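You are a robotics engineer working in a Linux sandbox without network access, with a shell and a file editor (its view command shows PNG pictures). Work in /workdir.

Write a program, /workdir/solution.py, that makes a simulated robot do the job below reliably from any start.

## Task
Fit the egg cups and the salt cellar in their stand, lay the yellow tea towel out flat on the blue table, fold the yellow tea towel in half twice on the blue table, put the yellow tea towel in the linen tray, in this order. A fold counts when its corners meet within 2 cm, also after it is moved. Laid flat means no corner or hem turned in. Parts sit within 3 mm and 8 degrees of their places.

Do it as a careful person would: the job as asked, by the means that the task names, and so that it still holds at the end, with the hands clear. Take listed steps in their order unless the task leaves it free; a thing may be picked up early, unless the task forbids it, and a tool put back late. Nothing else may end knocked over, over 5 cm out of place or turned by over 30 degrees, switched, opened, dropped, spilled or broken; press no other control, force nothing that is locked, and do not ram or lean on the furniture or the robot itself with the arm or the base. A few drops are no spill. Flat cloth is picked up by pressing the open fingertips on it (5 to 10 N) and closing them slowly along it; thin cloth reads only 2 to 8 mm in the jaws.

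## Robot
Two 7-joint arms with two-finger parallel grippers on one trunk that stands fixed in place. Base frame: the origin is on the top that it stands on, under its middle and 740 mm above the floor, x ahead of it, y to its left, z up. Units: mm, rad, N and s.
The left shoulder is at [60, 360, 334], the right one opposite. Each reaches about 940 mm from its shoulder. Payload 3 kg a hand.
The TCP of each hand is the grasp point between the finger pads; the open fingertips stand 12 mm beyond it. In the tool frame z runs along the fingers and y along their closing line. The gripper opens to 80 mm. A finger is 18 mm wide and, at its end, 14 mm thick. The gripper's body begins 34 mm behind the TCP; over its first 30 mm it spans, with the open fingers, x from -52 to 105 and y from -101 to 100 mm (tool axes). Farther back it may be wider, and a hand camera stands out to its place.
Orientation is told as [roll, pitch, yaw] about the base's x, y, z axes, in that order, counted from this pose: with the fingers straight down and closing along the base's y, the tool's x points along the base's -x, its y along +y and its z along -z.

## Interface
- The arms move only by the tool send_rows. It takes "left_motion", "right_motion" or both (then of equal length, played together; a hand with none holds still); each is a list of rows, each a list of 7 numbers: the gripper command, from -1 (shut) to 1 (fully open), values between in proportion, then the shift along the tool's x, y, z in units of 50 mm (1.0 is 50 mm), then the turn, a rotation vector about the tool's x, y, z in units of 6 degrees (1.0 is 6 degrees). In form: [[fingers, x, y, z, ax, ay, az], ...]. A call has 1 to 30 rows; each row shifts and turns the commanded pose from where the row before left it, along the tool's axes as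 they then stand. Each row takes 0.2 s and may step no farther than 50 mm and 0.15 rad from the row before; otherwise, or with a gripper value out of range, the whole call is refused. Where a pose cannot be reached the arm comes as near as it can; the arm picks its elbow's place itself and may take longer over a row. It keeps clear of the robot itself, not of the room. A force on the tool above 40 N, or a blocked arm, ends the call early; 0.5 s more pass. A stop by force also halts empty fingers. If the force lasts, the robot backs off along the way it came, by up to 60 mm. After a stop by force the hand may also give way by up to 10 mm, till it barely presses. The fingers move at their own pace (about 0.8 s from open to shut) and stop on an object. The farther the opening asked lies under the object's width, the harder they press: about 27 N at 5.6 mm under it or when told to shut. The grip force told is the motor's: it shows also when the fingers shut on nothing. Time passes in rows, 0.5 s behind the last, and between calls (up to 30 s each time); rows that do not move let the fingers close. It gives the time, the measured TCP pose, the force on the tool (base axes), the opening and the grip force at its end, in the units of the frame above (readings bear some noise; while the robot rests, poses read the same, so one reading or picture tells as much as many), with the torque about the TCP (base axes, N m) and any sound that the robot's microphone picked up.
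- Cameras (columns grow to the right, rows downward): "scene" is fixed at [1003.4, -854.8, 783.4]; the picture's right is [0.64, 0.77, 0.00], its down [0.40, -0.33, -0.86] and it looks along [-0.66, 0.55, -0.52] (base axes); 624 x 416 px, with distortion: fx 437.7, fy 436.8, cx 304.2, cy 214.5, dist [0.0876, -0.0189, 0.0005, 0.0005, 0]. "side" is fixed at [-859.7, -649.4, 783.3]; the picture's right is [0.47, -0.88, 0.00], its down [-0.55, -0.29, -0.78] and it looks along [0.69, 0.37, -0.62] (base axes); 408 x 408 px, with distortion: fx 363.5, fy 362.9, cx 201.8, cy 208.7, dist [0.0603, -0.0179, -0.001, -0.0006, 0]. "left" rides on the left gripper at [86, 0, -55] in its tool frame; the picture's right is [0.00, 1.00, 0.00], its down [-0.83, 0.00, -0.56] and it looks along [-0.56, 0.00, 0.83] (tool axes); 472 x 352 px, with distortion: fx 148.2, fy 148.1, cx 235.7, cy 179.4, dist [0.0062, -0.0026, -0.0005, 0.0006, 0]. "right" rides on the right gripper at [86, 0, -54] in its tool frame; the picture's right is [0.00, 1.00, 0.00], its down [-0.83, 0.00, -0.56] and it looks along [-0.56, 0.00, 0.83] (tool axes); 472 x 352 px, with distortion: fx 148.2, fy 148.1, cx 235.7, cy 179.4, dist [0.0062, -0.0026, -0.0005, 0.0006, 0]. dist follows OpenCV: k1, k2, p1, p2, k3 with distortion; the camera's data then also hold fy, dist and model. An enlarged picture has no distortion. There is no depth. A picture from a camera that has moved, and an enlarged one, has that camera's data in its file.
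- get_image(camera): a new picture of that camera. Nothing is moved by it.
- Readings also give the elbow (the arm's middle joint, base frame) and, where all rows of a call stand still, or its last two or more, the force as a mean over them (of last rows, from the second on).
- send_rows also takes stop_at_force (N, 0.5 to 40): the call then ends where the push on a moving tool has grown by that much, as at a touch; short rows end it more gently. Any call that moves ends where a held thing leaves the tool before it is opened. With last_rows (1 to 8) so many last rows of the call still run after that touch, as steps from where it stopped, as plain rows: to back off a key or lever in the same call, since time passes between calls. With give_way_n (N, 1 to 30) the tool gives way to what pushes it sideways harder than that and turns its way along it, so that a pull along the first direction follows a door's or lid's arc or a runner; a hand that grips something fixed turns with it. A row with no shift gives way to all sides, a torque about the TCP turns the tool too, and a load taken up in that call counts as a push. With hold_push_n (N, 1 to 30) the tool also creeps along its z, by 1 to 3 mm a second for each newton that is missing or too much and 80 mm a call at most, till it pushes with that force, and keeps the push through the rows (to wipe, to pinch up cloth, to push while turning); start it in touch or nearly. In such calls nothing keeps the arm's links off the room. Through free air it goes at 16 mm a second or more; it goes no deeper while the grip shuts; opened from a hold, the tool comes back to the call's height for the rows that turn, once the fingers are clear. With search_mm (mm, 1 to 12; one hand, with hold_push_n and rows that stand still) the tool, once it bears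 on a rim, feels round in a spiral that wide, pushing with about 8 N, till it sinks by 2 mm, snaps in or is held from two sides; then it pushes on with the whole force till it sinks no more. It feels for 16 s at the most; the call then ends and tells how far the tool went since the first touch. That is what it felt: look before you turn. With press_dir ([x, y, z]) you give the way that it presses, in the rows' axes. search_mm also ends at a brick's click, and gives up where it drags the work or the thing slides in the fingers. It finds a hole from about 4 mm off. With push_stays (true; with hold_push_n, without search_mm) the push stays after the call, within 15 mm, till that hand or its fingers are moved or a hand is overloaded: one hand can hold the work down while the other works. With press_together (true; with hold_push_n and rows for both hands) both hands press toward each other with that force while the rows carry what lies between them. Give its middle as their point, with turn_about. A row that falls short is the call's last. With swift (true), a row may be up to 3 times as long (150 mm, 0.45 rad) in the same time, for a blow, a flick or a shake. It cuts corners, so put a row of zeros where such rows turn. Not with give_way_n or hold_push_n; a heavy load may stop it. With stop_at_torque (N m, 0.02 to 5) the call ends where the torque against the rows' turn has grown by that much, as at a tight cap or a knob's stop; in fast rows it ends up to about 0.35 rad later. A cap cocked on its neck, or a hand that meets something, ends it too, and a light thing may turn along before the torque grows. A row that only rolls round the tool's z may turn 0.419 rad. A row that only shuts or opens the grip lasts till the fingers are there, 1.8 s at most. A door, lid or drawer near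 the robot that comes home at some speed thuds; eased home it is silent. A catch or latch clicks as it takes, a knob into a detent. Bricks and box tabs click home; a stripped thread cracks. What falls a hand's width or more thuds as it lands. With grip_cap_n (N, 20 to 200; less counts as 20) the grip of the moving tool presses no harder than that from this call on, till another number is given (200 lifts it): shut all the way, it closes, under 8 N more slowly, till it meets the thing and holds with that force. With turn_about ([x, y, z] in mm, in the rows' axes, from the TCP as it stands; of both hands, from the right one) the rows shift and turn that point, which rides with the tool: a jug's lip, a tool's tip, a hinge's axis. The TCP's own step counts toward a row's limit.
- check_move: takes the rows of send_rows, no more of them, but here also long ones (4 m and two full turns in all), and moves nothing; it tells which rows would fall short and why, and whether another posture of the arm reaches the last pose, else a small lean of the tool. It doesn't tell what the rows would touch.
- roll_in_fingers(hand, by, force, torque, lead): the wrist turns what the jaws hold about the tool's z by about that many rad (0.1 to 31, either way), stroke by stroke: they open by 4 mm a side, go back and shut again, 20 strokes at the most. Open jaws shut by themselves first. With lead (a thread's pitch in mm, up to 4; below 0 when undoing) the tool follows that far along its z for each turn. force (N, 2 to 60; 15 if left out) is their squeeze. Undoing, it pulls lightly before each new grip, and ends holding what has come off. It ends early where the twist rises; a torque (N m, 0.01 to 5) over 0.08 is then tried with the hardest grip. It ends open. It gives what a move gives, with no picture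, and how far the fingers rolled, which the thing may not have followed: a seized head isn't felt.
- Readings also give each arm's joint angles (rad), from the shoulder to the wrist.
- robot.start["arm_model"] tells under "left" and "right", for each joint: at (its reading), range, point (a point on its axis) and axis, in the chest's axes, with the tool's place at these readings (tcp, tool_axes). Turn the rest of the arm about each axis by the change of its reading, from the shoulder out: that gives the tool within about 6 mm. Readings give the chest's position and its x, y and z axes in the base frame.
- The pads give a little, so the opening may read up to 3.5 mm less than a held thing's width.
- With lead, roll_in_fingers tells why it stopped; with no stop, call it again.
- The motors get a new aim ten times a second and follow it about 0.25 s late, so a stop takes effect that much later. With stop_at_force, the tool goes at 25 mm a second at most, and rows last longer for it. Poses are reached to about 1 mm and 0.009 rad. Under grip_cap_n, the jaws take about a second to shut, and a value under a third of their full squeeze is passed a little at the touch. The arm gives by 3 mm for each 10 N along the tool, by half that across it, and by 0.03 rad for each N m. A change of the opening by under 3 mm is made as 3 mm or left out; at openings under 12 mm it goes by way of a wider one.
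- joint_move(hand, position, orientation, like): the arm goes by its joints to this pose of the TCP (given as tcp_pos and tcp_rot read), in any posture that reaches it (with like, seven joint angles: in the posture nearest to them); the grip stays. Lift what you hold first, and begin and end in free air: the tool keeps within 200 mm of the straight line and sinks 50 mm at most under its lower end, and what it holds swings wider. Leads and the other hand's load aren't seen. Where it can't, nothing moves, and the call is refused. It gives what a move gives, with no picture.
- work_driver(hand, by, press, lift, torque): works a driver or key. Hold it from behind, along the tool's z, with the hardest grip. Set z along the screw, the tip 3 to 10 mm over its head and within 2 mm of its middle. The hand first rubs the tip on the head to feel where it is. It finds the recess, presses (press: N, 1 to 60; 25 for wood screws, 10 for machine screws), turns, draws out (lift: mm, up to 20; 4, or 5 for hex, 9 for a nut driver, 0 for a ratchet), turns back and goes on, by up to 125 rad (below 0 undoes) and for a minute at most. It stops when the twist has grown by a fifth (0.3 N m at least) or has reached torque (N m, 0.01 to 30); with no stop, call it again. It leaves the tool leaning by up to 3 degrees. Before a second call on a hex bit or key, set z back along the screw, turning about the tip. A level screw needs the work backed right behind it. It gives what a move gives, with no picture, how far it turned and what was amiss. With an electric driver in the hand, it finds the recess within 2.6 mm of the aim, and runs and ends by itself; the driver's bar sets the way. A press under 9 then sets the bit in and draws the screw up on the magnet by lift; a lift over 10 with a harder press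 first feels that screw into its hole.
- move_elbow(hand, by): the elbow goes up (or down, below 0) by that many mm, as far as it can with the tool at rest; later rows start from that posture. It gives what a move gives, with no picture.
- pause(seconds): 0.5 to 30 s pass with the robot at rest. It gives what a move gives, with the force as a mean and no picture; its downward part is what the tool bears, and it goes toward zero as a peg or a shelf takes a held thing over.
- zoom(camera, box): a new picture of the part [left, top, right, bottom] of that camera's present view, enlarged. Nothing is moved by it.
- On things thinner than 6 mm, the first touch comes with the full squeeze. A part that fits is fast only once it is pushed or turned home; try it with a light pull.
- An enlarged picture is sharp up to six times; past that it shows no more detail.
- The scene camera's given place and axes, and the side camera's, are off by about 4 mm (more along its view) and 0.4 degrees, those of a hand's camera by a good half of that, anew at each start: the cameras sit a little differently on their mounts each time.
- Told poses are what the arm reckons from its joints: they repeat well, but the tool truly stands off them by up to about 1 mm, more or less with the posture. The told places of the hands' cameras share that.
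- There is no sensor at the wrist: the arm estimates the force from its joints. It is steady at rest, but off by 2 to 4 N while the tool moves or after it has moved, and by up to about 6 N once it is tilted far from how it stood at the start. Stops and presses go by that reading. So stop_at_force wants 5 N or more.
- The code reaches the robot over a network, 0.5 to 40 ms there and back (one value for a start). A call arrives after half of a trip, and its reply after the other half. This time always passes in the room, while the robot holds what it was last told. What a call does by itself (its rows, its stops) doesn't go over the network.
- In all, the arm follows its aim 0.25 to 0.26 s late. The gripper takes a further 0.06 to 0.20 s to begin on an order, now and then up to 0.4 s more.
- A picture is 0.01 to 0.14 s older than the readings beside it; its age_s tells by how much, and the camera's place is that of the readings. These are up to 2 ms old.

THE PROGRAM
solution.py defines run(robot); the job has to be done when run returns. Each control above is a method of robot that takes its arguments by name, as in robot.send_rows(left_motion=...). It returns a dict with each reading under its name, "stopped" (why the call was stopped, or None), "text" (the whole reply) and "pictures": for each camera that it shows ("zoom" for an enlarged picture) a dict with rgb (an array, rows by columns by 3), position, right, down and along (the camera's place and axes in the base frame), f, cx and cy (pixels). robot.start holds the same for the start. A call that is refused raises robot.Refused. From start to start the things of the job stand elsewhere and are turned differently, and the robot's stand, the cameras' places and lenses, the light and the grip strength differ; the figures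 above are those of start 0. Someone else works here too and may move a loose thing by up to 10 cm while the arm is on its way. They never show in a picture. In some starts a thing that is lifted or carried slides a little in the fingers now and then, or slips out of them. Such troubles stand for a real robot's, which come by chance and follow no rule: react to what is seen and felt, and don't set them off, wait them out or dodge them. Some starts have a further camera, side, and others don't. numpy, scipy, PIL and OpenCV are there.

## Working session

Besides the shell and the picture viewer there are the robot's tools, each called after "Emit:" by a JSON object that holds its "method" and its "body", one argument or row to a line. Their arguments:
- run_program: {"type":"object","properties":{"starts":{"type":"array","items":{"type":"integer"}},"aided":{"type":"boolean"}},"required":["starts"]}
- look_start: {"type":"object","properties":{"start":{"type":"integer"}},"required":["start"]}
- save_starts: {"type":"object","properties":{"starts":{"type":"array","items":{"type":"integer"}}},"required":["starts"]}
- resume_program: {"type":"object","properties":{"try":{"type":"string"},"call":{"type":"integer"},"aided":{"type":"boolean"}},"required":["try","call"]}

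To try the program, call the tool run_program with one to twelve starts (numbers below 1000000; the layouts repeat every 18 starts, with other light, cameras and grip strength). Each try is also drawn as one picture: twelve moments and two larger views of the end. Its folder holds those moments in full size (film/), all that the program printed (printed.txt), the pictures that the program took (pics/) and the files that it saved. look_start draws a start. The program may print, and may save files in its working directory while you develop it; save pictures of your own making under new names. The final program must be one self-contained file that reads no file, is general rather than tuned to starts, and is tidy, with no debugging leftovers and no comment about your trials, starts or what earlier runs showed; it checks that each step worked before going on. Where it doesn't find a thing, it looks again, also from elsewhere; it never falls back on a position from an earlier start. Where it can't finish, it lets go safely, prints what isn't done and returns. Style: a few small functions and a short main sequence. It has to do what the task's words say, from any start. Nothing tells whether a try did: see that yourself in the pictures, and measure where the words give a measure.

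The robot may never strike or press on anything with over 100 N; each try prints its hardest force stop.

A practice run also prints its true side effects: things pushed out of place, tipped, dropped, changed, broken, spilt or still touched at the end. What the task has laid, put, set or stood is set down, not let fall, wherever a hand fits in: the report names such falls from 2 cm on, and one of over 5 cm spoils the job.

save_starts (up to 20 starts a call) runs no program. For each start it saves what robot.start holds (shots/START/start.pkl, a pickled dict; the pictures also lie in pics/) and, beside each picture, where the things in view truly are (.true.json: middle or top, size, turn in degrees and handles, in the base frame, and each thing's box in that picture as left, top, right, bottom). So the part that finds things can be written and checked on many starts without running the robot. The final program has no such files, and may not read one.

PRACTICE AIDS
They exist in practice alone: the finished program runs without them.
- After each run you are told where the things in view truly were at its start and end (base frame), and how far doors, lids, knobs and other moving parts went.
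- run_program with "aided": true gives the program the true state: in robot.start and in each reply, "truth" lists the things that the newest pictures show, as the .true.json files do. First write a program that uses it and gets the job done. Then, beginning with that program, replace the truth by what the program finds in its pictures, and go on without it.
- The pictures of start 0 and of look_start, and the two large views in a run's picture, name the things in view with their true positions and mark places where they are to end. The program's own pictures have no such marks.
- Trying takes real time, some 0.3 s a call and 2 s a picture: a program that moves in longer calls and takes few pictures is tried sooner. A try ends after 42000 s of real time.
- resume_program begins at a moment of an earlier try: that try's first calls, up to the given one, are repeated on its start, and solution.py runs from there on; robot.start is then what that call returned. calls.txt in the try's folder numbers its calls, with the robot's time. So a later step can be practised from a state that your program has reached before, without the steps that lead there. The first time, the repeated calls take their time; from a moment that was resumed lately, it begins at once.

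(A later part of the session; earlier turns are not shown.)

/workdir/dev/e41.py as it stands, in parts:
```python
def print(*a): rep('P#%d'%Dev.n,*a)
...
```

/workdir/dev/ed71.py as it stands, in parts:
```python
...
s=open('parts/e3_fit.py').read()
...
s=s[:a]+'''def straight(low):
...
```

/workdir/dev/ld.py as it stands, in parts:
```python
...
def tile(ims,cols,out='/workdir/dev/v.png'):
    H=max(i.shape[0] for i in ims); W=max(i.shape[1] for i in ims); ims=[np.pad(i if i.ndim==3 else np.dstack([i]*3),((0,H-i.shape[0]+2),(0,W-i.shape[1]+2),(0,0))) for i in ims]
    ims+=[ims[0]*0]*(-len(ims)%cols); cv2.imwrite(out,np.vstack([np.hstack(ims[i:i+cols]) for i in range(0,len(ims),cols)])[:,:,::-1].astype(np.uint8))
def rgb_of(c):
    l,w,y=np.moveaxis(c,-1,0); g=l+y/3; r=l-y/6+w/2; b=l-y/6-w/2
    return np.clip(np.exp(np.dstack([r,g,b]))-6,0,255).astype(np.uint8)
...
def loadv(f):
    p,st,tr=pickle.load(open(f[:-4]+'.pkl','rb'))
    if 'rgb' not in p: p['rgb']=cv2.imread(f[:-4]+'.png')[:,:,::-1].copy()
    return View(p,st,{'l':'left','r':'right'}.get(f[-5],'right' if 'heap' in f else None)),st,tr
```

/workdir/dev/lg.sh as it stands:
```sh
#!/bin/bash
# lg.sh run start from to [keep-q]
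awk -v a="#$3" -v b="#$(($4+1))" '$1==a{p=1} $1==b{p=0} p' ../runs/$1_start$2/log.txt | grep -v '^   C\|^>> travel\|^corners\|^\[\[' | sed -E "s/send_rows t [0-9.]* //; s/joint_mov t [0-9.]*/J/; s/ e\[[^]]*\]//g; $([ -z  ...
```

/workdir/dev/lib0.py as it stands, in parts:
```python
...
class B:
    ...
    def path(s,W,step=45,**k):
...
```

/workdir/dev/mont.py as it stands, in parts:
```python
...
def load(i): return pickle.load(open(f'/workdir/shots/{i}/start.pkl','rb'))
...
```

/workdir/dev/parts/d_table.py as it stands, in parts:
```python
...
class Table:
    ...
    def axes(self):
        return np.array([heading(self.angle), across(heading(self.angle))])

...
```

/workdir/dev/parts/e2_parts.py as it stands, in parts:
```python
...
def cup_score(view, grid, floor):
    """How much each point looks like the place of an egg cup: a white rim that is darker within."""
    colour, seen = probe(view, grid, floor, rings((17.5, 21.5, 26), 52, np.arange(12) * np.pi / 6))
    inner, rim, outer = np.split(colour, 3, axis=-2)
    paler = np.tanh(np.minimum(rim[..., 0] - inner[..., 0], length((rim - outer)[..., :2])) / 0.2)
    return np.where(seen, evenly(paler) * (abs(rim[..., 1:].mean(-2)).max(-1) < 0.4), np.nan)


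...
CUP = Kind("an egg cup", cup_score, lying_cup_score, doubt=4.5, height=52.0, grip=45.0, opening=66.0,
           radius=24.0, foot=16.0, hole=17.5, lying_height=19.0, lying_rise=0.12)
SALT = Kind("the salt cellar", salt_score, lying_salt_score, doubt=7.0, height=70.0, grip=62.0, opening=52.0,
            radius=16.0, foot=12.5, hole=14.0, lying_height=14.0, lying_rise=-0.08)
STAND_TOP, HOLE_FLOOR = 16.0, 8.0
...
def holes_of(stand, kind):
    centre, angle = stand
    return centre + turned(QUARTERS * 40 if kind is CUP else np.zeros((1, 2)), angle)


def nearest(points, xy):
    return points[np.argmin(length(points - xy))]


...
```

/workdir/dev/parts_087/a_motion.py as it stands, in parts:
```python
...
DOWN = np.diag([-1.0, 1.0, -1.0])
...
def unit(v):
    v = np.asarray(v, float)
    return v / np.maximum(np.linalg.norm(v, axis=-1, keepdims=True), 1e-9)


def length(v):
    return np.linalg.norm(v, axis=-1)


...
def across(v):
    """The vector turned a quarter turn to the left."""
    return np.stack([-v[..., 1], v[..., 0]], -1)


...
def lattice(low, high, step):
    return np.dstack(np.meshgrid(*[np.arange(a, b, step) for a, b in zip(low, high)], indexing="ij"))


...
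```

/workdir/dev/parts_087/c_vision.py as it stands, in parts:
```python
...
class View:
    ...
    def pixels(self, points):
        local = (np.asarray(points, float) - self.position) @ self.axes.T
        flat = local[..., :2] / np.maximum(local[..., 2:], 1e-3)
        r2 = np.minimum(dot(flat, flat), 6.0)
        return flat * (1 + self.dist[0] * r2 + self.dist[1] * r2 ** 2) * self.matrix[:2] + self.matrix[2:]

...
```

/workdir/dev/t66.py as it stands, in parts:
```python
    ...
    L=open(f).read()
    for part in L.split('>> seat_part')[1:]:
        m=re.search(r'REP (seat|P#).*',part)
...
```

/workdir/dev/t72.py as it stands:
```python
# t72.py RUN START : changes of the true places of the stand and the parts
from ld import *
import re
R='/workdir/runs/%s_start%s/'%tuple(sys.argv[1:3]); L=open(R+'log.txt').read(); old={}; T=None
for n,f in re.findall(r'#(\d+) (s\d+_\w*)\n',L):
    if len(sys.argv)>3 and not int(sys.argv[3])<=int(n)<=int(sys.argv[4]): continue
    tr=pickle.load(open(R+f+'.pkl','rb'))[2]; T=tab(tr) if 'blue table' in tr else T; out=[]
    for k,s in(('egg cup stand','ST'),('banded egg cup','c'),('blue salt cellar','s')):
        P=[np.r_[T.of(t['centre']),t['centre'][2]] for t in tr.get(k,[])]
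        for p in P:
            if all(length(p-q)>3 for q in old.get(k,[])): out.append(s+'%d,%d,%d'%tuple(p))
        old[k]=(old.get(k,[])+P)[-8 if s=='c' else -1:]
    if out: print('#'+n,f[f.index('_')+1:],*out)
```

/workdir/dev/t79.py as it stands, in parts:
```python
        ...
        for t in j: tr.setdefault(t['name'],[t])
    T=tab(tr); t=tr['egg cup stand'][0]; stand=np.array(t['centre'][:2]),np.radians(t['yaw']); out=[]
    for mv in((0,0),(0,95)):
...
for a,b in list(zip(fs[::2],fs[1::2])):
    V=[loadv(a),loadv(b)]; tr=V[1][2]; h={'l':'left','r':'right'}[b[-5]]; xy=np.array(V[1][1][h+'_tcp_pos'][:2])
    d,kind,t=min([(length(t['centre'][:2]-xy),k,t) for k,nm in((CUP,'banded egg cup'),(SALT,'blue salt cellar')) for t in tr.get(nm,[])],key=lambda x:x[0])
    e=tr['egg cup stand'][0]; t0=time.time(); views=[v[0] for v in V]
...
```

```bash
cd /workdir/dev; sed -n 1,75p parts/c_vision.py; head -12 t76.py
```

```text
# ---------------------------------------------------------------- pictures

CAMERA_PLACE = np.array([86.0, 0.0, -55.0])
CAMERA_AXES = np.array([[0.0, 1.0, 0.0], [-0.83, 0.0, -0.56], [-0.56, 0.0, 0.83]])


class View:
    """A picture, as brightness, warmth (red over blue) and yellowness (green over the two), all logarithmic."""

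    def __init__(self, picture, state, hand=None):
        self.position = np.array(picture["position"], float)
        self.axes = np.array([picture[key] for key in ("right", "down", "along")], float)
        self.matrix = np.array([picture["f"], picture.get("fy", picture["f"]), picture["cx"], picture["cy"]])
        self.dist = np.array(picture.get("dist", np.zeros(5)), float)
        red, green, blue = np.moveaxis(np.log(picture["rgb"] + np.float32(6)), -1, 0)
        self.colour = np.dstack([(red + green + blue) / 3, red - blue, 2 * green - red - blue]).astype(np.float32)
        self.size = np.array(red.shape[::-1])
        self.nearness = self.hiding(state, hand)

    def pixels(self, points):
        local = (np.asarray(points, float) - self.position) @ self.axes.T
        flat = local[..., :2] / np.maximum(local[..., 2:], 1e-3)
        r2 = np.minimum(dot(flat, flat), 6.0)
        return flat * (1 + self.dist[0] * r2 + self.dist[1] * r2 ** 2) * self.matrix[:2] + self.matrix[2:]

    def hiding(self, state, hand):
        """For each pixel, one over the distance of the arm or the mast that it shows."""
        balls = [arm_balls(h, state[h + "_joint angles"])[:-len(HAND_BALLS) - 2 if h == hand else None] for h in HANDS]
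        balls = np.vstack(balls + [MAST_BALLS] + [foot_balls(h) for h in HANDS])
        grid = np.dstack(np.meshgrid(*[np.arange(0, n, 4.0) + 1.5 for n in self.size]))
        rays = unit(lifted((grid - self.matrix[2:]) / self.matrix[:2], 1.0) @ self.axes)
        way = balls[:, :3] - self.position
        hits = rays @ way.T > np.sqrt(np.maximum(length(way) ** 2 - balls[:, 3] ** 2, 1.0))
        nearness = (hits / np.maximum(length(way) - balls[:, 3] / 2, 1.0)).max(-1)
        if hand:
            x, y, z = np.moveaxis(rays @ Rotation.from_euler("xyz", state[hand + "_tcp_rot"]).as_matrix() @ DOWN, -1, 0)
            nearness[(-x > 1.05 * z) & (abs(y) < -0.8 * x) | (-x > 2.0 * z)] = 1.0
        return cv2.resize(nearness.astype(np.float32), tuple(self.size), interpolation=cv2.INTER_LINEAR)

    def sample(self, points):
        """The colours at a grid of points, and which of them can be seen."""
        at = np.clip(self.pixels(points), -9, 9999).astype(np.float32).reshape(len(points), -1, 2)
        colour = cv2.remap(self.colour, at, None, cv2.INTER_LINEAR, borderMode=cv2.BORDER_REPLICATE)
        nearness = cv2.remap(self.nearness, at, None, cv2.INTER_LINEAR, borderValue=1.0).reshape(points.shape[:-1])
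        return colour.reshape(points.shape), nearness * length(points - self.position) < 1


def zoomed(rig, camera, pixels, size):
    """A picture that is enlarged to those pixels of a camera's view."""
    pixels = np.clip(pixels, 0, size)
    half = np.clip(size * max(np.ptp(pixels, axis=0) / size) / 2 + size / 100, size / 12, size / 2)
    middle = np.clip((pixels.min(0) + pixels.max(0)) / 2, half, size - half)
    picture = rig.call("zoom", camera=camera, box=np.r_[middle - half, middle + half].round().tolist())["pictures"]["zoom"]
    return View(picture, rig.state, camera if camera in HANDS else None)


def look(rig, hand, points=None):
    """A picture by a hand's camera: whole, or enlarged to the given points."""
    if points is None:
        return View(rig.call("get_image", camera=hand)["pictures"][hand], rig.state, hand)
    lens, tool = rig.robot.start["pictures"][hand], rig.measured(hand)
    local = ((points - tool[:3]) @ axes_of(tool) - CAMERA_PLACE) @ CAMERA_AXES.T
    pixels = local[:, :2] / np.maximum(local[:, 2:], 1.0) * lens["f"] + [lens["cx"], lens["cy"]]
    return zoomed(rig, hand, pixels, np.array(lens["rgb"].shape[1::-1]))


def fixed_views(rig, points):
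    """Pictures by the cameras that are fixed in the room, enlarged to the given points."""
    views = []
    for camera in set(rig.robot.start["pictures"]) - set(HANDS):
        lens = View(rig.robot.start["pictures"][camera], rig.state)
        views.append(zoomed(rig, camera, lens.pixels(points), lens.size))
    return views
# t76.py RUNS : top views after F2
from ld import *
import re,glob
ims=[]
for run in sys.argv[1:]:
  for R in sorted(glob.glob('/workdir/runs/%s_start*/'%run)):
    L=open(R+'log.txt').read()
    for m in re.finditer(r'REP F2 (G\d+)',L):
        ns=re.findall(r'(s\d+_twice_folded_[lr])',L[max(0,m.start()-1500):m.start()])[-2:]
        if len(ns)<2: continue
        v=loadv(R+ns[-1]+'.png'); tr=v[2]; T=tab(tr); lo=(90,-60)
        C=T.of(np.array(tr['yellow tea towel'][0]['own_corners'])); res=1.15
```

```bash
cd /workdir/dev; cat ld.py; cat > t81.py <<'EOF'
from ld import *
import re,glob
for run in sys.argv[1:]:
  for R in sorted(glob.glob('/workdir/runs/%s_start*/'%run)):
    if not os.path.exists(R+'log.txt'): continue
    L=open(R+'log.txt').read()
    for blk in L.split('>> seat_part')[1:]:
        blk=re.split(r'REP (?:seat|P#)',blk)[0]+blk[len(re.split(r'REP (?:seat|P#)',blk)[0]):].split('\n')[0]
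        ns=re.findall(r'(s\d+_seat_part_[lr])',blk)
        if len(ns)<2: continue
        p,st,tr=pickle.load(open(R+ns[1]+'.pkl','rb')); h='left' if ns[1][-1]=='l' else 'right'
        cup='edge 17' in blk; tcp=np.array(st[h+'_tcp_pos'])
        t=min(tr['banded egg cup' if cup else 'blue salt cellar'],key=lambda t:length(t['centre']-tcp))
        f=unit((tcp-p['position'])[:2]); M=np.array([f,across(f)])
        sd=tr['egg cup stand'][0]; hole=nearest(holes_of((np.array(sd['centre'][:2]),np.radians(sd['yaw'])),CUP if cup else SALT),tcp[:2])
        E=re.findall(r'edge [\d.]+ (\[.*?\]) true (\[.*?\])',blk)
        ax=Rotation.from_euler('xyz',st[h+'_tcp_rot']).as_matrix()@DOWN
        F=lambda a:'%4.1f %4.1f'%tuple(M@np.array(a))
        if len(ns)>2 or '-a' in os.environ.get('O',''):
            print(R[-13:-1].replace('start',''),ns[1][:3],h[0],'c' if cup else 's','p%4.1f'%(ax[:2,2]@f),'n',len(ns)-1,'tilt',t.get('tilt',0),'| ctr-hole',F(t['centre'][:2]-hole),'| foot',F(eval(E[1][0])),'ctr',F(t['centre'][:2]-tcp[:2]),'dz%.1f'%(tcp[2]-t['centre'][2]),'| herr',F(eval(E[2][1])),blk.split('\n')[-1][-9:])
        N=globals().get('N',0)+1
print(N,t)
EOF
python3 t81.py 080 081 082 083 084 085 086 087 088
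```

```text
import glob,pickle,json,sys
for _f in sorted(glob.glob('/workdir/dev/parts/*.py')): exec(compile(open(_f).read(),_f,'exec'))
np.set_printoptions(precision=2,suppress=True,linewidth=200)
def tile(ims,cols,out='/workdir/dev/v.png'):
    H=max(i.shape[0] for i in ims); W=max(i.shape[1] for i in ims); ims=[np.pad(i if i.ndim==3 else np.dstack([i]*3),((0,H-i.shape[0]+2),(0,W-i.shape[1]+2),(0,0))) for i in ims]
    ims+=[ims[0]*0]*(-len(ims)%cols); cv2.imwrite(out,np.vstack([np.hstack(ims[i:i+cols]) for i in range(0,len(ims),cols)])[:,:,::-1].astype(np.uint8))
def rgb_of(c):
    l,w,y=np.moveaxis(c,-1,0); g=l+y/3; r=l-y/6+w/2; b=l-y/6-w/2
    return np.clip(np.exp(np.dstack([r,g,b]))-6,0,255).astype(np.uint8)
def tab(tr): t=tr['blue table'][0]; return Table(t['top'][:2],wrap(np.radians(t['yaw'])+np.pi/2))
def loadv(f):
    p,st,tr=pickle.load(open(f[:-4]+'.pkl','rb'))
    if 'rgb' not in p: p['rgb']=cv2.imread(f[:-4]+'.png')[:,:,::-1].copy()
    return View(p,st,{'l':'left','r':'right'}.get(f[-5],'right' if 'heap' in f else None)),st,trTraceback (most recent call last):
  File "/workdir/dev/t81.py", line 5, in <module>
    if not os.path.exists(R+'log.txt'): continue
           ^^
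NameError: name 'os' is not defined. Did you forget to import 'os'?
```

```bash
cd /workdir/dev; sed -i 's/^import re,glob/import re,glob,os/' t81.py; python3 t81.py 080 081 082 083 084 085 086 087 088 | cut -c1-300; echo; O=-a python3 t81.py 088 | grep ' n 1' | head -24
```

```text
087_202 s25 r s p 0.2 n 4 tilt 0 | ctr-hole  1.2 -0.7 | foot -0.2 -0.4 ctr  3.4  0.8 dz32.5 | herr  2.1  1.0 ff 40 z30
087_206 s06 r c p 0.2 n 4 tilt 1 | ctr-hole -2.8 -1.1 | foot  1.9  0.8 ctr  2.5  0.7 dz18.8 | herr  2.7  0.3 off 1 z34
087_206 s14 r c p 0.2 n 4 tilt 0 | ctr-hole -2.4 -0.1 | foot  0.9 -0.5 ctr  1.3  0.5 dz18.6 | herr  2.4  0.8 off 1 z34
087_206 s27 r c p 0.0 n 4 tilt 1 | ctr-hole -0.8 -0.7 | foot  0.3 -0.1 ctr  1.5  0.8 dz19.7 | herr  1.8  0.9 off 1 z34
087_210 s08 l c p 0.2 n 4 tilt 1 | ctr-hole -2.6  0.8 | foot  2.1 -0.4 ctr -0.8  0.2 dz17.8 | herr -0.2 -1.2 off 1 z34
087_210 s26 l c p 0.4 n 2 tilt 0 | ctr-hole -3.4  0.3 | foot  1.6  0.9 ctr  1.6  0.2 dz19.3 | herr  2.1  0.9 off 1 z34
087_212 s08 l c p 0.4 n 4 tilt 0 | ctr-hole -2.5 -0.3 | foot  3.7 -0.2 ctr  2.0  0.1 dz17.8 | herr  0.3 -0.2 off 1 z34
087_212 s16 l c p 0.2 n 4 tilt 0 | ctr-hole -2.0 -0.4 | foot  2.7 -0.3 ctr  1.3  0.2 dz18.3 | herr  0.4 -0.2 off 1 z34
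087_217 s39 l s p 0.2 n 4 tilt 0 | ctr-hole -2.1  0.7 | foot  1.1 -0.7 ctr  2.4 -0.6 dz26.3 | herr  3.5 -0.4 off 1 z43
087_219 s17 l c p 0.4 n 4 tilt 1 | ctr-hole -1.9  0.2 | foot  3.9 -0.8 ctr  1.6  0.4 dz17.7 | herr  0.2  2.0 off 0 z34
087_219 s25 l c p 0.2 n 4 tilt 1 | ctr-hole -2.5 -0.5 | foot  4.9 -1.0 ctr  1.2  0.4 dz17.7 | herr  0.4  1.6 off 1 z34
088_204 s20 r c p 0.2 n 4 tilt 0 | ctr-hole -0.2 -0.7 | foot  5.0  1.7 ctr  2.8 -0.1 dz18.2 | herr -0.1 -0.5 off 1 z34
088_212 s34 l s p 0.2 n 3 tilt 2 | ctr-hole -1.4 -1.4 | foot  0.0  0.4 ctr  0.0  0.0 dz26.9 | herr  1.2 -0.4 off 0 z43
088_215 s06 r c p 0.4 n 5 tilt 0 | ctr-hole -4.1  1.1 | foot  2.7 -0.7 ctr -3.2  0.3 dz18.4 | herr -2.7  0.2 off 1 z34
088_216 s07 l c p 0.4 n 5 tilt 1 | ctr-hole -2.8 -0.9 | foot  2.6  1.6 ctr  2.1 -0.5 dz18.2 | herr  2.8 -2.0 re it was
088_216 s31 l c p 0.4 n 4 tilt 1 | ctr-hole -2.9 -0.7 | foot  3.2  1.5 ctr  3.0 -0.2 dz19.2 | herr  2.5 -1.8 off 1 z34
088_216 s69 l c p 0.4 n 5 tilt 1 | ctr-hole -3.7 -0.7 | foot  2.7  1.0 ctr  2.5 -0.3 dz18.4 | herr  2.6 -0.3 re it was
088_226 s22 r c p 0.2 n 4 tilt 0 | ctr-hole -1.6 -0.8 | foot  3.0 -2.9 ctr  3.4  0.0 dz18.1 | herr  1.2  2.7 off 1 z34
088_231 s22 l c p-0.0 n 4 tilt 2 | ctr-hole -2.4  0.0 | foot  2.7  0.7 ctr  0.2 -0.9 dz18.0 | herr -0.2 -2.0 off 0 z34
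088_235 s10 l c p 0.4 n 5 tilt 0 | ctr-hole -3.7  1.0 | foot  4.5 -0.2 ctr -5.7 -0.5 dz18.6 | herr -7.6 -1.0 re it was
116 {'name': 'blue salt cellar', 'centre': [193.0, -229.0, 61.0], 'size': [29.0, 29.0, 70.0], 'yaw': 125.0, 'tilt': 0, 'foot_top_z': [26.0, 96.0]}

088_204 s05 r c p 0.4 n 1 tilt 1 | ctr-hole -0.4  0.2 | foot  3.9  0.7 ctr  2.4  0.7 dz19.0 | herr -0.1 -0.2 off 1 z34
088_204 s10 r c p 0.4 n 1 tilt 1 | ctr-hole -0.2  0.9 | foot  3.5 -0.5 ctr  2.3 -0.5 dz18.4 | herr -0.4 -0.6 off 1 z34
088_204 s15 r c p 0.4 n 1 tilt 1 | ctr-hole  0.5 -0.5 | foot  1.3  0.0 ctr  1.6 -0.5 dz19.3 | herr  0.5 -0.4 off 1 z34
088_204 s28 r s p 0.2 n 1 tilt 0 | ctr-hole  1.0 -1.0 | foot  0.7  0.7 ctr  1.2  0.9 dz28.3 | herr  0.6 -0.3 off 1 z43
088_205 s07 l c p 0.2 n 1 tilt 0 | ctr-hole -0.2 -1.8 | foot  2.2 -2.1 ctr  0.6  0.3 dz17.8 | herr -1.1  3.7 off 2 z34
088_205 s12 l c p 0.4 n 1 tilt 0 | ctr-hole -1.7  0.2 | foot  3.7 -2.8 ctr  3.1  0.4 dz18.1 | herr  1.5  2.8 off 2 z34
088_205 s17 l c p-0.0 n 1 tilt 1 | ctr-hole -1.4 -1.0 | foot  1.6 -1.2 ctr  1.7  0.7 dz17.5 | herr  1.5  2.0 off 1 z34
088_205 s22 l c p 0.4 n 1 tilt 1 | ctr-hole -1.0 -1.4 | foot  3.5 -0.7 ctr  0.8  0.3 dz18.6 | herr -0.9  2.3 off 1 z34
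088_205 s27 l s p 0.0 n 1 tilt 2 | ctr-hole  2.0 -2.0 | foot -0.7 -0.7 ctr -1.8  0.4 dz26.1 | herr -1.3  3.2 off 0 z43
088_212 s08 l c p 0.4 n 1 tilt 1 | ctr-hole -1.2  0.0 | foot  3.1 -0.7 ctr  2.5 -0.4 dz19.1 | herr  0.4  0.2 off 1 z34
088_212 s13 l c p 0.2 n 1 tilt 0 | ctr-hole -1.0  0.6 | foot -0.3  0.3 ctr  0.5  0.1 dz19.3 | herr  1.0 -0.5 off 1 z34
088_212 s18 l c p 0.0 n 1 tilt 0 | ctr-hole -1.1  0.2 | foot  1.4 -0.3 ctr  1.4 -0.1 dz19.2 | herr  0.7 -0.0 off 0 z34
088_212 s23 l c p 0.0 n 1 tilt 0 | ctr-hole -0.4  1.0 | foot -1.0  0.0 ctr -0.5 -0.4 dz20.0 | herr  0.6 -0.5 off 1 z34
088_215 s22 r c p-0.2 n 1 tilt 1 | ctr-hole -1.2 -0.7 | foot  1.6  0.9 ctr -0.6  0.3 dz18.6 | herr -0.9 -0.0 off 1 z34
088_215 s27 r c p-0.2 n 1 tilt 1 | ctr-hole -0.3  0.7 | foot  1.6 -0.2 ctr -0.1 -0.1 dz20.1 | herr -1.2 -0.6 off 1 z34
088_215 s38 r c p 0.0 n 1 tilt 0 | ctr-hole  0.3 -0.7 | foot  0.7 -0.7 ctr -2.6  0.2 dz18.5 | herr -3.5 -0.2 off 1 z34
088_215 s43 r s p-0.2 n 1 tilt 1 | ctr-hole  0.0  0.0 | foot -0.7  0.7 ctr -2.8 -0.5 dz27.1 | herr -2.1 -0.8 off 1 z43
088_218 s05 r c p 0.4 n 1 tilt 1 | ctr-hole -3.1 -1.5 | foot  3.0 -0.9 ctr  1.0  0.3 dz19.3 | herr -0.6  1.8 off 1 z34
088_218 s10 r c p 0.4 n 1 tilt 1 | ctr-hole -2.4 -2.0 | foot  2.1 -1.1 ctr  1.3 -0.6 dz19.5 | herr -0.0  1.7 off 1 z34
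088_218 s15 r c p-0.0 n 1 tilt 1 | ctr-hole -1.1  0.1 | foot  1.7 -1.0 ctr  0.7  1.2 dz19.3 | herr -0.7  1.3 off 1 z34
088_218 s27 r c p 0.0 n 1 tilt 0 | ctr-hole  0.1  0.3 | foot  0.7 -1.1 ctr -0.3 -0.6 dz19.5 | herr -1.3  0.2 off 1 z34
088_218 s33 r s p-0.2 n 1 tilt 1 | ctr-hole -1.0  0.0 | foot -2.7 -0.7 ctr -3.4  0.3 dz27.1 | herr -0.2  0.5 off 1 z43
088_220 s05 r c p 0.4 n 1 tilt 0 | ctr-hole -2.3 -0.5 | foot  0.8  0.1 ctr  0.3  0.6 dz20.1 | herr  1.2  0.6 off 1 z34
088_220 s10 r c p-0.2 n 1 tilt 1 | ctr-hole -2.5 -0.7 | foot  0.7 -0.3 ctr  0.3 -0.8 dz18.5 | herr  1.4 -0.3 off 1 z34
```

```bash
cd /workdir/dev; ./lg.sh 088 216 287 312 "" 130 | grep -v "^>>\|s[0-9][0-9]_"; echo ...; ./lg.sh 088 216 352 368 "" 150; O=-a python3 t81.py 087 088 | python3 -c "
import sys,re,numpy as np
R={'c':[],'s':[]}
for l in sys.stdin:
    if '|' not in l: continue
    a=l.split('|'); k=a[0].split()[3]; p=float(re.search(r'p ?(-?[\d.]+)',a[0])[1]); f=[float(x) for x in re.findall(r'-?\d+\.\d',a[2])]; h=[float(x) for x in re.findall(r'-?\d+\.\d',a[3])]
    R[k].append((p,f[4],f[2]-f[0]-h[0],f[3]-f[1]-h[1]))
for k,v in R.items():
    v=np.array(v); v=v[abs(v[:,2])<8]
    for p in np.unique(v[:,0]): w=v[v[:,0]==p]; print(k,p,len(w),w[:,2:].mean(0).round(1),w[:,2:].std(0).round(1))
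    A=np.c_[np.ones(len(v)),v[:,0],v[:,1]-np.median(v[:,1])]; c=np.linalg.lstsq(A,v[:,2],rcond=None)[0]; print(c,(A@c-v[:,2]).std())
"
```

```text
refit [3.1,1.4] -0.1
edge 17 [0.5,-1.2] true [-3.5,-0.1]
edge 16 [-2.3,-1.7] true [-0.1,1.6]
#289 l [351 -368 71 -120 -11 -20] F[2,-1,0] w45.1/34 
edge 17 [-0.9,0.2] true [-2.6,-0.4]
#291 l [350 -369 64 -120 -11 -20] F[2,0,0] w45.1/34 
#292 l [351 -369 60 -120 -11 -19] F[2,-1,-1] w45.1/34 stopped in row 7 (left hand): the force on the tool changed by as much as wa
#293 l [349 -369 70 -120 -11 -19] F[1,0,-2] w45.1/35 
edge 17 [0.2,-0.8] true [-2.9,0.4]
#295 l [351 -369 63 -120 -11 -19] F[2,-1,0] w45.1/34 
#296 l [352 -369 61 -121 -11 -19] F[1,-1,1] w45.1/34 stopped in row 6 (left hand): the force on the tool changed by as much as was
#297 l [351 -369 71 -120 -11 -19] F[2,-1,-1] w45.1/34 
edge 17 [-0.2,-0.2] true [-2.6,0.6]
#299 l [350 -368 63 -120 -11 -19] F[2,0,0] w45.1/34 
#300 l [351 -368 60 -120 -11 -19] F[2,0,1] w45.1/34 stopped in row 6 (left hand): the force on the tool changed by as much as was 
#301 l [350 -370 71 -120 -11 -19] F[1,-2,-1] w45.1/34 
edge 17 [0.6,0.2] true [-3.3,0.4]
#303 l [350 -370 64 -120 -11 -19] F[1,-2,0] w45.1/33 
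#304 l [351 -370 60 -120 -11 -19] F[0,-3,-1] w45.1/33 stopped in row 6 (left hand): the force on the tool changed by as much as wa
#305 l [350 -369 70 -120 -11 -19] F[0,-2,-1] w45.1/34 
edge 17 [-0.1,0.5] true [-2.2,0.1]
#307 l [349 -370 63 -120 -11 -19] F[1,0,-2] w44.9/34 
#308 l [350 -369 60 -120 -11 -19] F[1,-1,0] w44.9/33 stopped in row 5 (left hand): the force on the tool changed by as much as was
#309 l [350 -369 60 -120 -11 -19] F[1,-1,0] w56.9/0.2 
#310 l [366 -341 139 -121 -11 -19] F[1,-1,-1] w56.9/0.0 
refit [2.4,1.5] -0.8
REP P#312 Looking again, because an egg cup is no longer where it was
...
#352 l [221 -90 149 -30 0.1 0.2] F[2,-1,-1] w80.0/0.0 
#353 s88_pick_up_fallen_l
>> ease_stand
eased [41 0.0]
>> move_part
options [('l', np.float64(0.2), np.float64(0.2), 6, 9, True), ('l', np.float64(0.2), np.float64(0.2), 6, 13, True), ('l', np.float64(0.4), np.float64(
#354 J l [169 18 124 -105 3.1 11] F[2,-1,1] w80.0/0.1 
>> take_part
>> look_closely
#356 s89_look_closely_l
close [-1.5,0.9] [0.1,-1.6]
#357 l [173 25 89 -105 3.0 11] F[3,-1,0] w65.9/0.1 
#358 l [175 34 45 -105 3.0 11] F[2,-1,0] w65.9/0.1 
#359 l [175 34 44 -105 3.0 11] F[2,-1,0] w44.5/34 
#360 l [168 19 125 -105 3.0 11] F[3,-1,-2] w44.5/34 
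took left cost 6 w 44.5
#361 J l [309 -219 158 -179 14 11] F[3,0,-2] w44.5/34 
#362 J l [351 -373 133 -210 9.9 -5.8] F[2,0,1] w44.5/35 
>> seat_part
>> refit_stand
#364 s90_refit_stand_l
refit [-0.2,-0.6] -0.6
>> round_edge
edge 17 [-6.0,3.5] true [6.8,-2.7]
#365 s91_seat_part_l
>> round_edge
edge 16 [-0.3,1.0] true [0.3,0.1]
#366 l [345 -376 81 -210 10 -5.5] F[2,0,2] w0.0/27 stopped in row 4 (left hand): the force on the tool passed its limit at 55 N (the readings
REP !55 N  #366 seat_part
REP P#366 Looking again, because stopped in row 4 (left hand): the force on the tool passed its limit at 55 N (the readings are from after the stop); 
#367 l [345 -376 80 -210 10 -5.5] F[3,0,3] w12.0/0.1 
#368 l [330 -367 159 -210 10 -5.5] F[2,-2,0] w12.0/0.1  ('heard', 'crash, thud')
REP PARTS FAILED
c -0.2 11 [-0.8 -0.1] [0.6 0.5]
c 0.0 24 [-0.6  0.1] [0.7 0.6]
c 0.2 30 [-1.2 -0. ] [1.  0.7]
c 0.4 29 [-1.6 -0.2] [0.9 0.7]
[-0.85145683 -1.84385642  0.62275248] 0.7676206948525084
s -0.2 6 [-0.1  0.3] [0.4 0.6]
s 0.0 6 [-0.6 -0.4] [0.7 1.5]
s 0.2 9 [-0.7  0.1] [1.1 0.5]
s 0.4 1 [-0.6 -0.4] [0. 0.]
[-0.48117396 -1.49590052  0.47471397] 0.5712654455684201
```

```bash
cd /workdir/dev; awk '/pfet/{exit} {print}' ../runs/088_start235/rep.txt | cut -c1-130; python3 t72.py 088 235; sed -n 186,290p parts/e2_parts.py; grep -o "s[0-9]*_\(look_closely\|survey_parts\)_[a-z]" ../runs/088_start235/log.txt | tr '\n' ' '; echo; grep -o "#3[0-3][0-9] s[0-9]*_\(look_closely\|survey_parts\)_[a-z]" ../runs/088_start216/log.txt | tr '\n' ' '
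```

```text
survey #8 t23 True stand [-2,0] seated 0 c2 c0 c1 c0 s1
set_down #25 l p0.0
P#74 Looking again, because an egg cup is no longer where it was
survey #83 t135 True stand [-1,-1] seated 0 c2 c5 c0 s1 cL8
lie cup [202,-427] 0.61 err [-2,1,-6] h-26 rise -45/74
lie cup [215,-430] 0.50 err [5,-10,1] h60 rise -24/74
no move [202,-427]
P#106 Looking again, because the part is not in the fingers
survey #113 t201 True stand [-1,1] seated 0 c5 c1 c3 s0 cL30
lie cup [201,-426] 0.51 err [-2,2,-16] h-19 rise -60/74
lie cup [207,-432] 0.56 err [-3,-6,15] h68 rise -6/74
no move [207,-432]
seat #149 l p0.4 1 off 1 z34
set_down #173 r p0.8
P#182 Looking again, because the part is not in the fingers
survey #199 t378 True stand [-1,-1] seated 1 c6 s0 cL8 cL14
lie cup [250,32] 0.78 err [0,-2,2] h-2 rise 13/7
lie cup [250,32] 0.78 err [0,-2,2] h-2 rise 13/7
set_down #223 l p0.8
survey #230 t456 True stand [-1,0] seated 1 c2 c4 s0 cL14
lie cup [212,-431] 0.55 err [0,-9,0] h81 rise -23/74
lie cup [207,-432] 0.58 err [-4,-6,11] h22 rise 0/74
no move [207,-432]
seat #266 l p0.0 2 off 0 z34
seat #285 l p0.2 3 off 1 z34
set_down #311 l p0.2
P#311 Looking again, because the arm cannot bring the salt cellar to its place
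survey #318 t610 True stand [-1,0] seated 3 s1 cL14
lie cup [207,-431] 0.53 err [-3,-6,16] h54 rise 0/74
lie cup [203,-428] 0.57 err [-3,0,15] h-33 rise -5/74
no move [203,-428]
seat #351 l p0.2 4 off 1 z43
survey #360 t686 True stand [0,-1] seated 4 cL14
lie cup [209,-433] 0.54 err [-3,-8,20] h66 rise 12/74
lie cup [201,-427] 0.55 err [-4,2,-17] h-16 rise -43/74
no move [201,-427]
PARTS FAILED
tray #381 [179,511,0]
!57 N  #398 fetch_towel
#3 survey_parts_r ST222,-417,8 c79,-300,26 c171,-217,26 c-98,-469,26 c172,-301,26 s176,-132,35
#29 refit_stand_l c223,-5,26
#38 refit_stand_l ST238,-376,8
#49 refit_stand_l c200,-420,114
#52 seat_part_l c202,-416,52
#73 refit_stand_l c203,-424,37
#109 survey_parts_r c124,-357,26
#141 refit_stand_l c284,-407,115
#144 seat_part_l c284,-410,53
#149 refit_stand_l c282,-411,34
#178 look_closely_l c100,-28,26
#185 survey_parts_r c249,34,19
#226 survey_parts_r c246,-21,26
#258 refit_stand_l c196,-342,114
#261 seat_part_l c195,-342,52
#266 refit_stand_l c194,-341,34
#277 refit_stand_l c276,-333,114
#280 seat_part_l c275,-333,53
#285 refit_stand_l c275,-333,34
#343 refit_stand_l s238,-371,123
#346 seat_part_l s238,-375,61
#351 refit_stand_l s239,-376,43

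    def along(self, z):
        """The point of its axis that far from its foot."""
        if self.lie is None:
            return lifted(self.xy, self.floor + z)
        return self.lie[:3] + (z - self.kind.height / 2) * axis_of(self.lie)

    def balls(self):
        radius = self.kind.radius
        return np.array([(*self.along(z), radius) for z in (radius, self.kind.height + 3 - radius)])


class Setting:
    """The stand and the parts that sit in it, stand elsewhere or have fallen over, as far as the views show them."""

    def __init__(self, table, views, salt_seated):
        def off_tray(points):
            return inside(table.of(points), *table.tray, TRAY_HALF) < -20

        def add(candidates, count):
            for part in candidates:
                apart = all(length(part.xy - p.xy) > 35 + 8 * (part.lie is not None and part.kind is p.kind) for p in parts)
                if sum(p.kind is part.kind for p in parts) < count and off_tray(part.xy) and apart:
                    parts.append(part)

        *self.stand, plain = STAND.find(views, lambda g, _: (inside(table.of(g), 0, 0, TABLE_HALF) > 40) & off_tray(g))
        grid = table.at(lattice((-260, -615), (370, 200), 2.0))
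        parts = [Part(SALT, self.stand[0], HOLE_FLOOR)] if salt_seated else []
        add(self.standing(CUP, views, grid), 4)
        if len(views) > 2:
            add(self.lying(CUP, views, grid[::2, ::2]), 4)
            add(self.lying(SALT, views, grid[::2, ::2]), 1)
        add(self.standing(SALT, views, grid), 1)
        self.seated = [p for p in parts if p.floor == HOLE_FLOOR]
        self.fallen = [p for p in parts if p.lie is not None]
        self.loose = [p for p in parts if p not in self.seated + self.fallen]
        self.whole = plain > 0.3 and len(parts) == 5

    def on_stand(self, points):
        return inside(points, *self.stand, STAND.half) > 0

    def standing(self, kind, views, grid):
        for xy in kind.find(views, grid, HOLE_FLOOR * self.on_stand(grid)[..., None]):
            in_hole = length(holes_of(self.stand, kind) - xy).min() < kind.doubt + 4
            yield Part(kind, xy, HOLE_FLOOR + 3 * (kind is SALT) if in_hole else STAND_TOP * self.on_stand(xy))

    def lying(self, kind, views, grid):
        return [Part(kind, lie[:2], lie=lie) for lie in kind.find_lying(views, grid, STAND_TOP * self.on_stand(grid))]

    def others(self, part=None):
        return [p for p in self.seated + self.fallen + self.loose if p is not part]

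    def things(self, but=None):
        return [p.balls() for p in self.others(but)]

    def hole_for(self, part):
        """The free hole that is nearest to a part on the stand, else to the right arm's foot; or None."""
        free = [hole for hole in holes_of(self.stand, part.kind) if all(length(hole - p.xy) > 38 for p in self.others(part))]
        return nearest(np.array(free), part.xy if part.floor else SHOULDER["right"][:2]) if free else None


def survey_parts(rig, table, attempt, salt_seated):
    """Looks at the parts from more and more sides, till all are found. Only a close look tells if the salt sits well."""
    field = [(x, y) for x in (-150 - 50 * bool(attempt), 380) for y in (-600, 150 * bool(attempt))]
    field, views = lifted(table.at(field)), []
    for k in np.roll(range(len(OUTLOOKS)), attempt // 2):
        hand, turn = OUTLOOKS[k]
        foot = table.of(SHOULDER[hand])
        spot = foot + 310 * heading(angle_of(np.array([100.0, -200.0]) - foot) + turn)
        rest(rig, table, OTHER[hand])
        if hover(rig, table, hand, spot, 380, angle_of(table.of(SHOULDER["right"]) - spot)):
            views.append(look(rig, hand, field))
            setting = Setting(table, views, salt_seated)
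            if setting.whole and (not attempt or not setting.loose or len(views) > 2):
                return setting
    return Setting(table, views + fixed_views(rig, field), salt_seated)
s01_survey_parts_r s02_survey_parts_r s03_survey_parts_r s04_look_closely_l s07_look_closely_l s16_look_closely_l s17_survey_parts_r s18_survey_parts_r s19_survey_parts_r s24_look_closely_l s25_survey_parts_r s26_survey_parts_r s27_survey_parts_r s32_look_closely_l s37_look_closely_r s38_look_closely_l s39_survey_parts_r s40_survey_parts_r s41_survey_parts_r s42_survey_parts_r s43_survey_parts_l s46_survey_parts_r s47_survey_parts_r s48_survey_parts_r s53_look_closely_l s58_look_closely_l s63_look_closely_l s64_survey_parts_r s65_survey_parts_r s66_survey_parts_r s71_look_closely_l s76_survey_parts_l s77_survey_parts_r s78_survey_parts_r 
#312 s75_look_closely_l #315 s76_survey_parts_l #319 s77_survey_parts_r #321 s78_survey_parts_r #323 s79_survey_parts_r #325 s80_survey_parts_r #330 s81_survey_parts_r #336 s82_survey_parts_l #337 s83_survey_parts_s #338 s84_survey_parts_s 
```

```bash
cd /workdir/dev; cat > t82.py <<'EOF'
from ld import *
ims=[]
for f in ['088_start235/s16_look_closely_l','088_start216/s75_look_closely_l','088_start235/s17_survey_parts_r','088_start235/s18_survey_parts_r','088_start235/s19_survey_parts_r','088_start216/s77_survey_parts_r','088_start216/s78_survey_parts_r','088_start216/s76_survey_parts_l']:
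    v,st,tr=loadv('/workdir/runs/'+f+'.png'); t=[t for t in tr['banded egg cup'] if 8<t.get('tilt',0)<40][0]; c=np.array(t['centre'][:2])
    g=lattice(c-30,c+30,1.0); s=np.nan_to_num(cup_score(v,g,HOLE_FLOOR)); print(f,t['tilt'],s.max().round(2),g.reshape(-1,2)[s.argmax()]-c,(v.position-[*c,60]).round())
    p=v.pixels(np.array([*c,40.])); r=abs(v.pixels(np.array([*c,40.])+55*v.axes[0])-p)[0]
    ims.append(cv2.resize(cv2.getRectSubPix(rgb_of(v.colour),(int(2*r),int(2*r)),tuple(map(float,p))),(200,200)))
f='088_start216/s90_refit_stand_l'; v,st,tr=loadv('/workdir/runs/'+f+'.png'); ims.append(cv2.resize(rgb_of(v.colour),(268,200)))
tile(ims,5)
EOF
python3 t82.py
```

```text
088_start235/s16_look_closely_l 16 0.31 [13. 12.] [96. 94. 97.]
088_start216/s75_look_closely_l 16 0.37 [27.  4.] [133.  38.  97.]
088_start235/s17_survey_parts_r 16 0.18 [  6. -20.] [ 96. 235. 375.]
088_start235/s18_survey_parts_r 16 0.12 [ 6. 20.] [310. -24. 375.]
088_start235/s19_survey_parts_r 16 0.18 [-17.  -1.] [-352.  161.  374.]
088_start216/s77_survey_parts_r 16 0.0 [-30. -30.] [-211.  415.  375.]
088_start216/s78_survey_parts_r 16 0.19 [13. 25.] [112. 235. 375.]
088_start216/s76_survey_parts_l 16 0.0 [-30. -30.] [ 38. 620. 374.]
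```

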